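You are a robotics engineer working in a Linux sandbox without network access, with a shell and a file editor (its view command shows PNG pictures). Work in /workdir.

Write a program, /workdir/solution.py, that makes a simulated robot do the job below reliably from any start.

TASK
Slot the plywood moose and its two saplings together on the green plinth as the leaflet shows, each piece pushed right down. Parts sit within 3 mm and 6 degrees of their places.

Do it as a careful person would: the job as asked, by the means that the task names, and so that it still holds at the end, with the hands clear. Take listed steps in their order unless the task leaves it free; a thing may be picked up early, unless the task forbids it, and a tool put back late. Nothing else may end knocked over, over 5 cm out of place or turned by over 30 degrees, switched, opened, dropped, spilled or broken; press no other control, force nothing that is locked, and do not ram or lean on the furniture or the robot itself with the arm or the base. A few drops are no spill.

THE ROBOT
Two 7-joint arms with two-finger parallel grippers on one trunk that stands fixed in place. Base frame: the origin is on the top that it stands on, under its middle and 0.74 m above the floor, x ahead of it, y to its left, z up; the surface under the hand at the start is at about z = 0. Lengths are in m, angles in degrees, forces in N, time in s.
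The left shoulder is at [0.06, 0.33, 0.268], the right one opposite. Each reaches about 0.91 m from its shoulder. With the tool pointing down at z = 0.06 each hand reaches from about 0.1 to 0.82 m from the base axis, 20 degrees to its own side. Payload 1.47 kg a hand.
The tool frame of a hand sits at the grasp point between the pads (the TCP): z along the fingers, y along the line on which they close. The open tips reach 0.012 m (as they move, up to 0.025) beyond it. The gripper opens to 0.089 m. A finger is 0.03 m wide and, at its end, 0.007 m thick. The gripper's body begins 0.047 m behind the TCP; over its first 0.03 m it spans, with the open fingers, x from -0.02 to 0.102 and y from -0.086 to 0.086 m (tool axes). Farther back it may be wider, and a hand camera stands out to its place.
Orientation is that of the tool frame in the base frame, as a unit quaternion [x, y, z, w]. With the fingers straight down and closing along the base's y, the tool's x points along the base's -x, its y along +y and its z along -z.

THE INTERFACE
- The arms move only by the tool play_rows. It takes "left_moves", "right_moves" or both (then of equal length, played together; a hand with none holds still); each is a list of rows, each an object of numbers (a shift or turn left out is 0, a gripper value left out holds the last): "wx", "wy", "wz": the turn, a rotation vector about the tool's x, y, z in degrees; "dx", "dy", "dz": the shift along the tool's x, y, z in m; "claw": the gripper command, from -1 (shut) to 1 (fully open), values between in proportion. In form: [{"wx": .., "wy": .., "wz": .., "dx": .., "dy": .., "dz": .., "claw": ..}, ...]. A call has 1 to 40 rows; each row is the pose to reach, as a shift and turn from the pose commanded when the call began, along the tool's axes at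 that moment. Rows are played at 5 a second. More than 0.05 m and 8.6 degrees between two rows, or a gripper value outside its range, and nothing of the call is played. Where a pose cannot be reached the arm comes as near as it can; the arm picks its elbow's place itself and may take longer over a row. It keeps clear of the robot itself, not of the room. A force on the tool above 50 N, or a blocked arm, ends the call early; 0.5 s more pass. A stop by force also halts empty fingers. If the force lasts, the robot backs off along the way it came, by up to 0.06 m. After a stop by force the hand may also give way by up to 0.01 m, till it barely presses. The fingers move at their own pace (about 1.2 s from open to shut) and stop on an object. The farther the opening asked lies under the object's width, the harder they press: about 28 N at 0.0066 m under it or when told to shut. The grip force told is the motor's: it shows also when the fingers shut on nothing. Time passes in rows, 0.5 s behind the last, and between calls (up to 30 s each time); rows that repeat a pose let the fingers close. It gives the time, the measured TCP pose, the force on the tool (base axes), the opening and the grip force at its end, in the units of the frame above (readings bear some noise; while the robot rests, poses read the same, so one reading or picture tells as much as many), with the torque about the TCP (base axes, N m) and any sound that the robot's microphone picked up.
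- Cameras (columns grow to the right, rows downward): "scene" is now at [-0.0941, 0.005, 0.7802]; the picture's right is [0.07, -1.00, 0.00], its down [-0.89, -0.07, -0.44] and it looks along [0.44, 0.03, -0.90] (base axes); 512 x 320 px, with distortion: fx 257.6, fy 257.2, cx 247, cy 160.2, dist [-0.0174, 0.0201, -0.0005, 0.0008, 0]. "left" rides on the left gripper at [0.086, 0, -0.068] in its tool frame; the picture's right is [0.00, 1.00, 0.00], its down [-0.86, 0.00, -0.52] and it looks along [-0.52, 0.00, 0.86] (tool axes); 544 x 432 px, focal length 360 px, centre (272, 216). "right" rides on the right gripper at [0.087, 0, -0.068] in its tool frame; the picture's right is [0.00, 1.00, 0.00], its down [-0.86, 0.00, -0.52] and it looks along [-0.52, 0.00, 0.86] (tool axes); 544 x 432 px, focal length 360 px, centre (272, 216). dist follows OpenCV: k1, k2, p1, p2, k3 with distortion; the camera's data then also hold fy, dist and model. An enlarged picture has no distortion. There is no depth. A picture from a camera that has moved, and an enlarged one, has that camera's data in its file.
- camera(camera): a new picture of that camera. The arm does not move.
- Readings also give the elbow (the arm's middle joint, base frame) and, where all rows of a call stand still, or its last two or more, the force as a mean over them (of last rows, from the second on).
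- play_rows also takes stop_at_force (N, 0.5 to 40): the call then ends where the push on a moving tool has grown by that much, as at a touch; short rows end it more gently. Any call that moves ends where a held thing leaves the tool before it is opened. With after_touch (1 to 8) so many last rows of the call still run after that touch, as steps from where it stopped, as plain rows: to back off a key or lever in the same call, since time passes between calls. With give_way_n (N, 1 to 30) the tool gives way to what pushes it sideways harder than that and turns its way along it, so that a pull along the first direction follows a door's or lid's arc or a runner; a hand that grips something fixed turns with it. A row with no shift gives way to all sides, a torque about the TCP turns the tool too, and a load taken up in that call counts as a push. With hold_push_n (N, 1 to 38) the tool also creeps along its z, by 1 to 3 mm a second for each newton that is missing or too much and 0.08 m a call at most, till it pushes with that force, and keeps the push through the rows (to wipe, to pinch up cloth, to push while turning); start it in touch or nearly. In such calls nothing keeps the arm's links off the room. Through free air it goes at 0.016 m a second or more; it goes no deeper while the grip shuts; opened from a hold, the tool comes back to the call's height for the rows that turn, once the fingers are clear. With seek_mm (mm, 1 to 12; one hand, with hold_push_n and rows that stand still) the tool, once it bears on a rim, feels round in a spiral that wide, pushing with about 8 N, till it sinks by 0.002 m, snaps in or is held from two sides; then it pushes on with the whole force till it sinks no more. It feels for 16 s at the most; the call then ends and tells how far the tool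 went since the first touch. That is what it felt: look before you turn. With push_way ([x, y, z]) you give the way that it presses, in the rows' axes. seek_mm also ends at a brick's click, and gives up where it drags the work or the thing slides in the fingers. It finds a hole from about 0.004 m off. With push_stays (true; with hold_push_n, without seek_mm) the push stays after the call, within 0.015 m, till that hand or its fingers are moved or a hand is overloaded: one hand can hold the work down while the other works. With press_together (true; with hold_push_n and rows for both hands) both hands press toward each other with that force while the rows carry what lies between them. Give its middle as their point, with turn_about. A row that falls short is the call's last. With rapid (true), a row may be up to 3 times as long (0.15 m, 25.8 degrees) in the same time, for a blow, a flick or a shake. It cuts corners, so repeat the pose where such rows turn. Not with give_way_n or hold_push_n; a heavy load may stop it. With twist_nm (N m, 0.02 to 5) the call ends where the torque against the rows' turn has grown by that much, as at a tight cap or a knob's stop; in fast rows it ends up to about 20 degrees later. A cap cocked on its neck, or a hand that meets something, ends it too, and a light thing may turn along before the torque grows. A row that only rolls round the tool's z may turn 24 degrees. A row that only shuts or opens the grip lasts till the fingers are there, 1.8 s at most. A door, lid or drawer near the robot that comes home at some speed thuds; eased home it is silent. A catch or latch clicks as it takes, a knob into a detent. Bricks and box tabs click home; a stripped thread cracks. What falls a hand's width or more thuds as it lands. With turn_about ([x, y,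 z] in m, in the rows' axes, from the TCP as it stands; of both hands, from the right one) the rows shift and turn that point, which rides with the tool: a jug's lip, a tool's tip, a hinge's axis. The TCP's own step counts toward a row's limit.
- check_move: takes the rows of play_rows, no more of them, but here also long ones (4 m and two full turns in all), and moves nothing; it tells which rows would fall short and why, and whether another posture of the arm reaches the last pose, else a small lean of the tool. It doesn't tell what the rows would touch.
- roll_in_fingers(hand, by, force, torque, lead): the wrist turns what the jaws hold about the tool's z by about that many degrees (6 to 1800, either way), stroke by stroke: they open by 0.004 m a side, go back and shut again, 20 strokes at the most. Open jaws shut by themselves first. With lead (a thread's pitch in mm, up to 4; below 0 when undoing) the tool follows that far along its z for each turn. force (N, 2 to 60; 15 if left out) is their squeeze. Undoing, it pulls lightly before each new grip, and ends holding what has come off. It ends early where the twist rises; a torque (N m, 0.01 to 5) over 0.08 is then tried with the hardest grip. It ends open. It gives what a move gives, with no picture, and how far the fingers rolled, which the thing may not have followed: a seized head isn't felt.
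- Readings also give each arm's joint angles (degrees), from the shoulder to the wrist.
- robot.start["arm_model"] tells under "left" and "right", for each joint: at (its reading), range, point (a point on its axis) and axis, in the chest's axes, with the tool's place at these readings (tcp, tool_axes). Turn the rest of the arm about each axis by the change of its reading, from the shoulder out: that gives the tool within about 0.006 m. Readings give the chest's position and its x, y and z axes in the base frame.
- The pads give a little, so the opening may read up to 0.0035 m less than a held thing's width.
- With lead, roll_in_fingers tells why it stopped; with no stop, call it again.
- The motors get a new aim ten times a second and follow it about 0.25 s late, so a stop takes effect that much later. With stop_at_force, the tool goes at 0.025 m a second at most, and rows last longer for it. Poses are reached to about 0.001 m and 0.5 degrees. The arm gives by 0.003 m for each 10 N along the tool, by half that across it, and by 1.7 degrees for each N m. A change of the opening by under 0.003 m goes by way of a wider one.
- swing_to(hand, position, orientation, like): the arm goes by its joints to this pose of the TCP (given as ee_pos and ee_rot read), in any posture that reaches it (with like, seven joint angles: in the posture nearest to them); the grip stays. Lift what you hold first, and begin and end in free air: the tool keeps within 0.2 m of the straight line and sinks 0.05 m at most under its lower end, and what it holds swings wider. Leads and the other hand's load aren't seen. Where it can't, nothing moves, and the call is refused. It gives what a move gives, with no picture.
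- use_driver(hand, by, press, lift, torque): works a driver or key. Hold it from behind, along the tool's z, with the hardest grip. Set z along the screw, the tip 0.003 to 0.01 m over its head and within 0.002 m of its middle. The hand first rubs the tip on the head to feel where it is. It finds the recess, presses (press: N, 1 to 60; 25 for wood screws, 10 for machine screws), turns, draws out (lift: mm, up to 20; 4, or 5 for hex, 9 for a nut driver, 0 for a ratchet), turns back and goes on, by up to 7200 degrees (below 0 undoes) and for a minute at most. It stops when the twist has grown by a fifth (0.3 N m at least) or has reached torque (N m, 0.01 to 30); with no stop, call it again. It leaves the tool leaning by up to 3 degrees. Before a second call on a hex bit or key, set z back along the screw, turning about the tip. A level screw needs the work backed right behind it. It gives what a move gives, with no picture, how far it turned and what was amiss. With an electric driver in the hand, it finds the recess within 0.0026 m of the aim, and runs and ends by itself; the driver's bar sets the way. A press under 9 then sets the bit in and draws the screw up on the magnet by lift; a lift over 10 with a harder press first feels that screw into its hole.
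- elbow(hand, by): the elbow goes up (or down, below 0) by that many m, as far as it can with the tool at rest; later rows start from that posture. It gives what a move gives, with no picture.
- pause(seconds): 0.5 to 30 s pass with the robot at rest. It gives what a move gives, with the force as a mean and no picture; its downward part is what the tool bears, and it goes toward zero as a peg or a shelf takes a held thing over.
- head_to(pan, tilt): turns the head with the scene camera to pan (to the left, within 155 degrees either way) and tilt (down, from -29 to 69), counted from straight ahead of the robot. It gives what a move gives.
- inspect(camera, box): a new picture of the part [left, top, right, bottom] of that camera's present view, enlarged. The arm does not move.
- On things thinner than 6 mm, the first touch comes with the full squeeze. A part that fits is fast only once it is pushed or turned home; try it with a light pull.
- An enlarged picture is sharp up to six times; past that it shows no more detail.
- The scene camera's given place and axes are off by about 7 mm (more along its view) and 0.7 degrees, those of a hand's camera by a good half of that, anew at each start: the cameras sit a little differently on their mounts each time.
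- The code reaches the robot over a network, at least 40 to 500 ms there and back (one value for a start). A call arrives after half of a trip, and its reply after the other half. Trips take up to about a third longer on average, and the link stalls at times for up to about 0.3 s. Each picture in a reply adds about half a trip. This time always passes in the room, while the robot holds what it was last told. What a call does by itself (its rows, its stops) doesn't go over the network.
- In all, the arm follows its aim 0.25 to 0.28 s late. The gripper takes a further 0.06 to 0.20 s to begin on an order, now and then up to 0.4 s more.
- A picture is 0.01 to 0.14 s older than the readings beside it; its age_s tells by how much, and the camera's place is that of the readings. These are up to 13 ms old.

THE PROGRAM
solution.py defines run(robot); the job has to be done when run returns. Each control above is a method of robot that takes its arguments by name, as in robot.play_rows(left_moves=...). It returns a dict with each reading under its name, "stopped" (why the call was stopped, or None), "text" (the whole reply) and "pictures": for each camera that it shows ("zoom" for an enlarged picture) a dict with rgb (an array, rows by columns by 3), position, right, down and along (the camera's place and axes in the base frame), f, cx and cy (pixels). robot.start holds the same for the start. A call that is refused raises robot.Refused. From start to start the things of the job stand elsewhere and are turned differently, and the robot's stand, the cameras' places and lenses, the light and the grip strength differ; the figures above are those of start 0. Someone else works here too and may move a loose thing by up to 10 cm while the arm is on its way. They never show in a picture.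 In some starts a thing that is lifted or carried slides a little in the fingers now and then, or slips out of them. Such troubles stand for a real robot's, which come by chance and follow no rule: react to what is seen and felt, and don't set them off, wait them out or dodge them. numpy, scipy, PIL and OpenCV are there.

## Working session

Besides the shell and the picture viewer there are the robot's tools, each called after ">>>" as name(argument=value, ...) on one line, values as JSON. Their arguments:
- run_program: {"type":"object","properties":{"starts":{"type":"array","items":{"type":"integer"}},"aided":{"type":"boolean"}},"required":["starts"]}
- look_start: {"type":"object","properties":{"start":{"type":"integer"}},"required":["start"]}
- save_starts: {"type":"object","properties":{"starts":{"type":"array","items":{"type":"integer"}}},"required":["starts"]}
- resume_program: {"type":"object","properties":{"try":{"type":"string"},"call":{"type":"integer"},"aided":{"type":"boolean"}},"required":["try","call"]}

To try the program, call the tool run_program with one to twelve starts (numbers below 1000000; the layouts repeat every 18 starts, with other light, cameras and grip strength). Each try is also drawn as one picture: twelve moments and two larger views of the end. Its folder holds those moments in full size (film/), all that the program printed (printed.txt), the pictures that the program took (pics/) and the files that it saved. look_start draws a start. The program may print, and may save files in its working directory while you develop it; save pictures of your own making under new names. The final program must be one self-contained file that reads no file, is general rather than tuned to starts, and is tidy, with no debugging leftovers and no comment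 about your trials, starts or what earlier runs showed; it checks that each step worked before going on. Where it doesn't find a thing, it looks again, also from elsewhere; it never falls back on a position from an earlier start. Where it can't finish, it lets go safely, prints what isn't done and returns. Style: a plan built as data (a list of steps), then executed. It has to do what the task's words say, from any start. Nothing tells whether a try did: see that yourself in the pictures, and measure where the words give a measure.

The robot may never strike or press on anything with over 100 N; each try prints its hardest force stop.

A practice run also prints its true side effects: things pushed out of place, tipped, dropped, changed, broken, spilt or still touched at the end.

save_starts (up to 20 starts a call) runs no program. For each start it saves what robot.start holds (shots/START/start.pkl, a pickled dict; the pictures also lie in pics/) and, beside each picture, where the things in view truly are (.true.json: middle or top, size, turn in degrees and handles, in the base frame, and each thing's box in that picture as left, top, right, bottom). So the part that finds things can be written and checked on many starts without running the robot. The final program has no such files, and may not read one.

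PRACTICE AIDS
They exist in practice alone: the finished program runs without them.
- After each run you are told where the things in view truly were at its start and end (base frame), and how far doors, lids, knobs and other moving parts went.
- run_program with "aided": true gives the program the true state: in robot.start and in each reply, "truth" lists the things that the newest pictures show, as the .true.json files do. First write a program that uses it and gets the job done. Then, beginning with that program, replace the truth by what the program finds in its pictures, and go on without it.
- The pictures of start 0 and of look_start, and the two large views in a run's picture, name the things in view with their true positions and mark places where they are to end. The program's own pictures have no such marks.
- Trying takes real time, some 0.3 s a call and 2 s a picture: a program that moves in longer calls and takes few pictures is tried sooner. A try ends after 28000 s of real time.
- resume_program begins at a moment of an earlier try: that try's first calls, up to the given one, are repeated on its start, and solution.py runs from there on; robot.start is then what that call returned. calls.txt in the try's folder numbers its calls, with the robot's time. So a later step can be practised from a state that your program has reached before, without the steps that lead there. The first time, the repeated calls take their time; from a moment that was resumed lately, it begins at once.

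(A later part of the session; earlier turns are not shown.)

View /workdir/tmp/a.png

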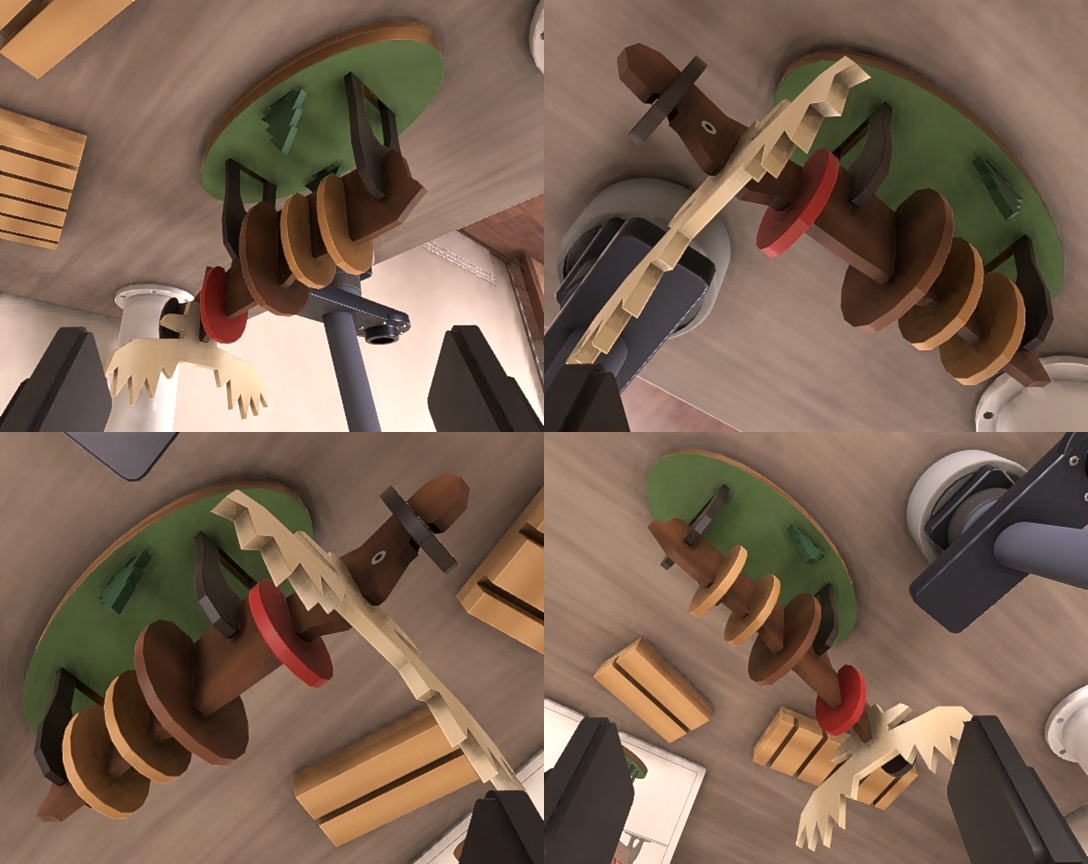

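>>> run_program(starts=[216013,234014,252015,270017,288002,306007])

```text
start 216013: the program ran to its end; ended at 788 s after 379 calls; force stops 0; side effects: none; picture: runs/027_start216013/film.png
truly, at the start (base frame, m): oval plinth middle [0.272, -0.045, 0.011], turned -116.0 degrees; leg piece middle [0.187, 0.282, 0.064], turned -65.0 degrees; leg piece middle [0.234, 0.179, 0.064], turned -65.0 degrees; belly rib middle [0.201, 0.252, 0.046], turned -65.0 degrees; belly rib middle [0.249, 0.148, 0.046], turned -65.0 degrees; shoulder rib middle [0.217, 0.217, 0.055], turned -65.0 degrees; moose scarf middle [0.342, -0.308, 0.043], turned -117.0 degrees; antler piece middle [0.29, -0.41, 0.056], turned -117.0 degrees; moose muzzle middle [0.307, -0.376, 0.038], turned -117.0 degrees; fir sapling middle [0.359, -0.274, 0.044], turned -117.0 degrees; fir sapling middle [0.325, -0.342, 0.044], turned -117.0 degrees; moose body middle [0.437, -0.089, 0.055], turned -100.0 degrees; leaflet middle [0.601, -0.072, 0.133], turned -91.0 degrees; slotted holder middle [0.325, -0.342, 0.013], turned -117.0 degrees; narrow slotted holder middle [0.441, -0.063, 0.013], turned -100.0 degrees; road deck middle [0.34, -0.565, 0.007], turned 2.0 degrees
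truly, at the end (base frame, m): oval plinth middle [0.271, -0.044, 0.011], turned -116.0 degrees; leg piece middle [0.3, 0.013, 0.062], turned -116.0 degrees; leg piece middle [0.243, -0.102, 0.062], turned -116.0 degrees; belly rib middle [0.272, -0.044, 0.118], turned -116.0 degrees; belly rib middle [0.286, -0.016, 0.118], turned 64.0 degrees; shoulder rib middle [0.257, -0.073, 0.121], turned -117.0 degrees; moose scarf middle [0.23, -0.126, 0.141], turned -117.0 degrees; antler piece middle [0.216, -0.155, 0.176], turned -117.0 degrees; moose muzzle middle [0.201, -0.185, 0.144], turned -117.0 degrees; fir sapling middle [0.24, -0.011, 0.042], turned -26.0 degrees; fir sapling middle [0.303, -0.078, 0.042], turned 154.0 degrees; moose body middle [0.251, -0.086, 0.123], turned -117.0 degrees; slotted holder middle [0.324, -0.343, 0.013], turned -117.0 degrees; road deck middle [0.34, -0.565, 0.007], turned 2.0 degrees
All pieces are in place.

start 234014: the program ran to its end; ended at 634 s after 378 calls; force stops 0; side effects: none; picture: runs/027_start234014/film.png
truly, at the start (base frame, m): oval plinth middle [0.28, 0.023, 0.011], turned -74.0 degrees; leg piece middle [0.38, 0.404, 0.064], turned -124.0 degrees; leg piece middle [0.316, 0.31, 0.064], turned -124.0 degrees; belly rib middle [0.361, 0.376, 0.046], turned -124.0 degrees; belly rib middle [0.297, 0.281, 0.046], turned -124.0 degrees; shoulder rib middle [0.34, 0.344, 0.055], turned -124.0 degrees; moose scarf middle [0.403, -0.211, 0.043], turned -102.0 degrees; antler piece middle [0.38, -0.323, 0.056], turned -102.0 degrees; moose muzzle middle [0.387, -0.286, 0.038], turned -102.0 degrees; fir sapling middle [0.41, -0.174, 0.044], turned -102.0 degrees; fir sapling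 middle [0.395, -0.248, 0.044], turned -102.0 degrees; moose body middle [0.416, 0.08, 0.055], turned -90.0 degrees; narrow slotted holder middle [0.416, 0.107, 0.013], turned -90.0 degrees; leaflet middle [0.582, 0.034, 0.133], turned -92.0 degrees; slotted holder middle [0.34, 0.344, 0.013], turned -124.0 degrees; slotted holder middle [0.395, -0.248, 0.013], turned -102.0 degrees
truly, at the end (base frame, m): oval plinth middle [0.28, 0.023, 0.011], turned -74.0 degrees; leg piece middle [0.263, 0.084, 0.062], turned 106.0 degrees; leg piece middle [0.298, -0.039, 0.062], turned 106.0 degrees; belly rib middle [0.281, 0.023, 0.118], turned 106.0 degrees; belly rib middle [0.272, 0.053, 0.118], turned 106.0 degrees; shoulder rib middle [0.29, -0.008, 0.121], turned 106.0 degrees; moose scarf middle [0.306, -0.065, 0.141], turned -74.0 degrees; antler piece middle [0.315, -0.096, 0.176], turned -74.0 degrees; moose muzzle middle [0.325, -0.129, 0.144], turned -74.0 degrees; fir sapling middle [0.234, 0.026, 0.042], turned -165.0 degrees; fir sapling middle [0.326, 0.019, 0.042], turned 16.0 degrees; moose body middle [0.293, -0.022, 0.123], turned -74.0 degrees; slotted holder middle [0.339, 0.343, 0.013], turned -124.0 degrees
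All pieces are in place.

start 252015: the program ran to its end; ended at 609 s after 376 calls; force stops 0; side effects: none; picture: runs/027_start252015/film.png
truly, at the start (base frame, m): oval plinth middle [0.21, -0.065, 0.011], turned -104.0 degrees; leg piece middle [0.295, 0.3, 0.064], turned -103.0 degrees; leg piece middle [0.27, 0.189, 0.064], turned -103.0 degrees; belly rib middle [0.287, 0.267, 0.046], turned -103.0 degrees; belly rib middle [0.262, 0.156, 0.046], turned -103.0 degrees; shoulder rib middle [0.279, 0.23, 0.055], turned -103.0 degrees; moose scarf middle [0.319, -0.293, 0.043], turned -89.0 degrees; antler piece middle [0.32, -0.407, 0.056], turned -89.0 degrees; moose muzzle middle [0.32, -0.369, 0.038], turned -89.0 degrees; fir sapling middle [0.319, -0.255, 0.044], turned -89.0 degrees; fir sapling middle [0.32, -0.331, 0.044], turned -89.0 degrees; moose body middle [0.371, -0.039, 0.055], turned -87.0 degrees; slotted holder middle [0.32, -0.331, 0.013], turned -89.0 degrees; narrow slotted holder middle [0.37, -0.013, 0.013], turned -87.0 degrees; leaflet middle [0.528, -0.105, 0.133], turned -92.0 degrees; slotted holder middle [0.279, 0.23, 0.013], turned -103.0 degrees
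truly, at the end (base frame, m): oval plinth middle [0.209, -0.065, 0.011], turned -104.0 degrees; leg piece middle [0.225, -0.003, 0.062], turned -104.0 degrees; leg piece middle [0.194, -0.127, 0.062], turned -104.0 degrees; belly rib middle [0.209, -0.065, 0.118], turned -103.0 degrees; belly rib middle [0.217, -0.034, 0.118], turned -103.0 degrees; shoulder rib middle [0.202, -0.096, 0.121], turned -103.0 degrees; moose scarf middle [0.187, -0.154, 0.141], turned -104.0 degrees; antler piece middle [0.18, -0.186, 0.176], turned -104.0 degrees; moose muzzle middle [0.172, -0.219, 0.144], turned -103.0 degrees; fir sapling middle [0.171, -0.039, 0.042], turned -14.0 degrees; fir sapling middle [0.247, -0.091, 0.042], turned -14.0 degrees; moose body middle [0.198, -0.11, 0.123], turned -104.0 degrees; slotted holder middle [0.279, 0.23, 0.013], turned -103.0 degrees; slotted holder middle [0.32, -0.331, 0.013], turned -89.0 degrees; road deck middle [0.29, -0.565, 0.007], turned 2.0 degrees
All pieces are in place.

start 270017: the program ran to its end; ended at 659 s after 380 calls; force stops 0; side effects: none; picture: runs/027_start270017/film.png
truly, at the start (base frame, m): oval plinth middle [0.198, 0.002, 0.011], turned -24.0 degrees; leg piece middle [0.26, 0.312, 0.064], turned -78.0 degrees; leg piece middle [0.284, 0.201, 0.064], turned -78.0 degrees; belly rib middle [0.267, 0.279, 0.046], turned -78.0 degrees; belly rib middle [0.291, 0.167, 0.046], turned -78.0 degrees; shoulder rib middle [0.275, 0.242, 0.055], turned -78.0 degrees; moose scarf middle [0.371, -0.269, 0.043], turned -77.0 degrees; antler piece middle [0.396, -0.38, 0.056], turned -77.0 degrees; moose muzzle middle [0.388, -0.343, 0.038], turned -77.0 degrees; fir sapling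 middle [0.362, -0.232, 0.044], turned -77.0 degrees; fir sapling middle [0.379, -0.306, 0.044], turned -77.0 degrees; moose body middle [0.399, -0.034, 0.055], turned -88.0 degrees; leaflet middle [0.589, -0.023, 0.133], turned -94.0 degrees; narrow slotted holder middle [0.398, -0.008, 0.013], turned -88.0 degrees; slotted holder middle [0.275, 0.242, 0.013], turned -78.0 degrees; slotted holder middle [0.379, -0.306, 0.013], turned -77.0 degrees
truly, at the end (base frame, m): oval plinth middle [0.198, 0.001, 0.011], turned -23.0 degrees; leg piece middle [0.14, 0.026, 0.062], turned 157.0 degrees; leg piece middle [0.257, -0.025, 0.062], turned 157.0 degrees; belly rib middle [0.198, 0.0, 0.118], turned 157.0 degrees; belly rib middle [0.169, 0.013, 0.118], turned -23.0 degrees; shoulder rib middle [0.228, -0.012, 0.121], turned 157.0 degrees; moose scarf middle [0.282, -0.036, 0.141], turned -23.0 degrees; antler piece middle [0.312, -0.049, 0.176], turned -23.0 degrees; moose muzzle middle [0.343, -0.062, 0.144], turned -23.0 degrees; fir sapling middle [0.166, -0.033, 0.042], turned -113.0 degrees; fir sapling middle [0.23, 0.034, 0.042], turned 67.0 degrees; moose body middle [0.241, -0.018, 0.123], turned -23.0 degrees; road deck middle [0.34, -0.515, 0.007], turned 2.0 degrees; slotted holder middle [0.379, -0.306, 0.013], turned -77.0 degrees; bridge pier middle [0.375, -0.6, 0.023], turned -98.0 degrees; bridge pier middle [0.265, -0.6, 0.023], turned -84.0 degrees
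All pieces are in place.

start 288002: the program ran to its end; ended at 806 s after 388 calls; force stops 0; side effects: none; picture: runs/027_start288002/film.png
truly, at the start (base frame, m): oval plinth middle [0.178, 0.182, 0.011], turned -171.0 degrees; leg piece middle [0.277, 0.54, 0.064], turned -109.0 degrees; leg piece middle [0.241, 0.432, 0.064], turned -109.0 degrees; belly rib middle [0.267, 0.508, 0.046], turned -109.0 degrees; belly rib middle [0.23, 0.4, 0.046], turned -109.0 degrees; shoulder rib middle [0.254, 0.472, 0.055], turned -109.0 degrees; moose scarf middle [0.34, -0.08, 0.043], turned -108.0 degrees; antler piece middle [0.304, -0.188, 0.056], turned -108.0 degrees; moose muzzle middle [0.316, -0.152, 0.038], turned -108.0 degrees; fir sapling middle [0.351, -0.043, 0.044], turned -108.0 degrees; fir sapling middle [0.328, -0.116, 0.044], turned -108.0 degrees; moose body middle [0.388, 0.214, 0.055], turned -68.0 degrees; leaflet middle [0.584, 0.193, 0.133], turned -94.0 degrees; slotted holder middle [0.254, 0.472, 0.013], turned -109.0 degrees; slotted holder middle [0.328, -0.116, 0.013], turned -108.0 degrees; narrow slotted holder middle [0.378, 0.238, 0.013], turned -68.0 degrees
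truly, at the end (base frame, m): oval plinth middle [0.18, 0.182, 0.011], turned -171.0 degrees; leg piece middle [0.117, 0.171, 0.062], turned -171.0 degrees; leg piece middle [0.244, 0.191, 0.062], turned -171.0 degrees; belly rib middle [0.181, 0.181, 0.118], turned -171.0 degrees; belly rib middle [0.149, 0.176, 0.118], turned -171.0 degrees; shoulder rib middle [0.212, 0.186, 0.121], turned -171.0 degrees; moose scarf middle [0.271, 0.196, 0.141], turned -171.0 degrees; antler piece middle [0.303, 0.201, 0.176], turned 9.0 degrees; moose muzzle middle [0.336, 0.206, 0.144], turned 9.0 degrees; fir sapling middle [0.171, 0.137, 0.042], turned -81.0 degrees; fir sapling middle [0.19, 0.227, 0.042], turned -81.0 degrees; moose body middle [0.226, 0.189, 0.123], turned 9.0 degrees; slotted holder middle [0.254, 0.472, 0.013], turned -109.0 degrees
All pieces are in place.

start 306007: the program ran to its end; ended at 692 s after 402 calls; force stops 0; side effects: none; picture: runs/027_start306007/film.png
truly, at the start (base frame, m): oval plinth middle [0.245, 0.27, 0.011], turned -70.0 degrees; leg piece middle [0.244, 0.597, 0.064], turned -128.0 degrees; leg piece middle [0.174, 0.508, 0.064], turned -128.0 degrees; belly rib middle [0.223, 0.571, 0.046], turned -128.0 degrees; belly rib middle [0.153, 0.481, 0.046], turned -128.0 degrees; shoulder rib middle [0.2, 0.541, 0.055], turned -128.0 degrees; moose scarf middle [0.367, 0.046, 0.043], turned -70.0 degrees; antler piece middle [0.406, -0.061, 0.056], turned -70.0 degrees; moose muzzle middle [0.393, -0.026, 0.038], turned -70.0 degrees; fir sapling middle [0.354, 0.082, 0.044], turned -70.0 degrees; fir sapling middle [0.38, 0.01, 0.044], turned -70.0 degrees; moose body middle [0.393,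 0.262, 0.055], turned -102.0 degrees; slotted holder middle [0.38, 0.01, 0.013], turned -70.0 degrees; leaflet middle [0.586, 0.307, 0.133], turned -91.0 degrees; narrow slotted holder middle [0.398, 0.288, 0.013], turned -102.0 degrees; slotted holder middle [0.2, 0.541, 0.013], turned -128.0 degrees
truly, at the end (base frame, m): oval plinth middle [0.243, 0.269, 0.011], turned -70.0 degrees; leg piece middle [0.222, 0.329, 0.062], turned -70.0 degrees; leg piece middle [0.265, 0.208, 0.062], turned 110.0 degrees; belly rib middle [0.244, 0.269, 0.118], turned 110.0 degrees; belly rib middle [0.233, 0.299, 0.118], turned -70.0 degrees; shoulder rib middle [0.254, 0.239, 0.121], turned 110.0 degrees; moose scarf middle [0.275, 0.182, 0.141], turned -70.0 degrees; antler piece middle [0.286, 0.152, 0.176], turned -70.0 degrees; moose muzzle middle [0.297, 0.12, 0.144], turned -70.0 degrees; fir sapling middle [0.197, 0.269, 0.042], turned 20.0 degrees; fir sapling middle [0.289, 0.268, 0.042], turned 20.0 degrees; moose body middle [0.259, 0.225, 0.123], turned -70.0 degrees; bridge pier middle [0.375, -0.3, 0.023], turned -98.0 degrees; bridge pier middle [0.265, -0.3, 0.023], turned -84.0 degrees; slotted holder middle [0.2, 0.54, 0.013], turned -128.0 degrees; road deck middle [0.34, -0.215, 0.007], turned 2.0 degrees
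All pieces are in place.
```

```bash
cd /workdir && cmp solution.py tmp/final_a.py && echo same && wc -l solution.py && sed -n 1,60p dev/verify.py
```

```text
same
2006 solution.py
import sys,re,numpy as np
# each line: start, then x y z yaw (mm, deg) for plinth, 2 legs, 2 belly, shoulder, scarf, antlers, muzzle, 2 saplings, body
NOM=[[(64,0,62,0),(-64,0,62,0)]]*2+[[(0,0,118,0),(-32,0,118,0)]]*2+[[(32,0,121,0)],[(92,0,141,0)],[(124,0,176,0)],[(158,0,144,0)]]+[[(16,43,42,90),(-16,-43,42,90)]]*2+[[(46.5,0,123,0)]]
for line in sys.stdin:
    if not line.strip(): continue
    v=line.split(); a=np.array(v[1:],float).reshape(-1,4); p=a[0]; best=None
    for yaw0 in (p[3],p[3]+180):
        c,s=np.cos(np.radians(yaw0)),np.sin(np.radians(yaw0)); out=[]
        for q,ns in zip(a[1:],NOM):
            d=q[:2]-p[:2]; l=np.array([c*d[0]+s*d[1],-s*d[0]+c*d[1],q[2]])
            out.append(min((np.linalg.norm(l-n[:3]),abs((q[3]-yaw0-n[3]+90)%180-90)) for n in ns))
        out=np.array(out)
        if best is None or out[:,0].max()<best[:,0].max(): best=out
    print(v[0],'worst %.1f mm, %.0f deg'%tuple(best.max(0)),'OK' if (best.max(0)<(3,6)).all() else 'OUT')
```

```bash
cd /workdir && python3 dev/verify.py <<'E'
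216013 271 -44 11 -116 300 13 62 -116 243 -102 62 -116 272 -44 118 -116 286 -16 118 64 257 -73 121 -117 230 -126 141 -117 216 -155 176 -117 201 -185 144 -117 240 -11 42 -26 303 -78 42 154 251 -86 123 -117
234014 280 23 11 -74 263 84 62 106 298 -39 62 106 281 23 118 106 272 53 118 106 290 -8 121 106 306 -65 141 -74 315 -96 176 -74 325 -129 144 -74 234 26 42 -165 326 19 42 16 293 -22 123 -74
252015 209 -65 11 -104 225 -3 62 -104 194 -127 62 -104 209 -65 118 -103 217 -34 118 -103 202 -96 121 -103 187 -154 141 -104 180 -186 176 -104 172 -219 144 -103 171 -39 42 -14 247 -91 42 -14 198 -110 123 -104
270017 198 1 11 -23 140 26 62 157 257 -25 62 157 198 0 118 157 169 13 118 -23 228 -12 121 157 282 -36 141 -23 312 -49 176 -23 343 -62 144 -23 166 -33 42 -113 230 34 42 67 241 -18 123 -23
288002 180 182 11 -171 117 171 62 -171 244 191 62 -171 181 181 118 -171 149 176 118 -171 212 186 121 -171 271 196 141 -171 303 201 176 9 336 206 144 9 171 137 42 -81 190 227 42 -81 226 189 123 9
306007 243 269 11 -70 222 329 62 -70 265 208 62 110 244 269 118 110 233 299 118 -70 254 239 121 110 275 182 141 -70 286 152 176 -70 297 120 144 -70 197 269 42 20 289 268 42 20 259 225 123 -70
E
python3 -m py_compile solution.py && echo compiles; grep -nE "open\(|truth|imwrite|pickle|np\.load|np\.save" solution.py | head
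```

```text
216013 worst 1.3 mm, 1 deg OK
234014 worst 1.5 mm, 1 deg OK
252015 worst 1.4 mm, 1 deg OK
270017 worst 1.6 mm, 0 deg OK
288002 worst 1.4 mm, 0 deg OK
306007 worst 1.0 mm, 0 deg OK
compiles
```

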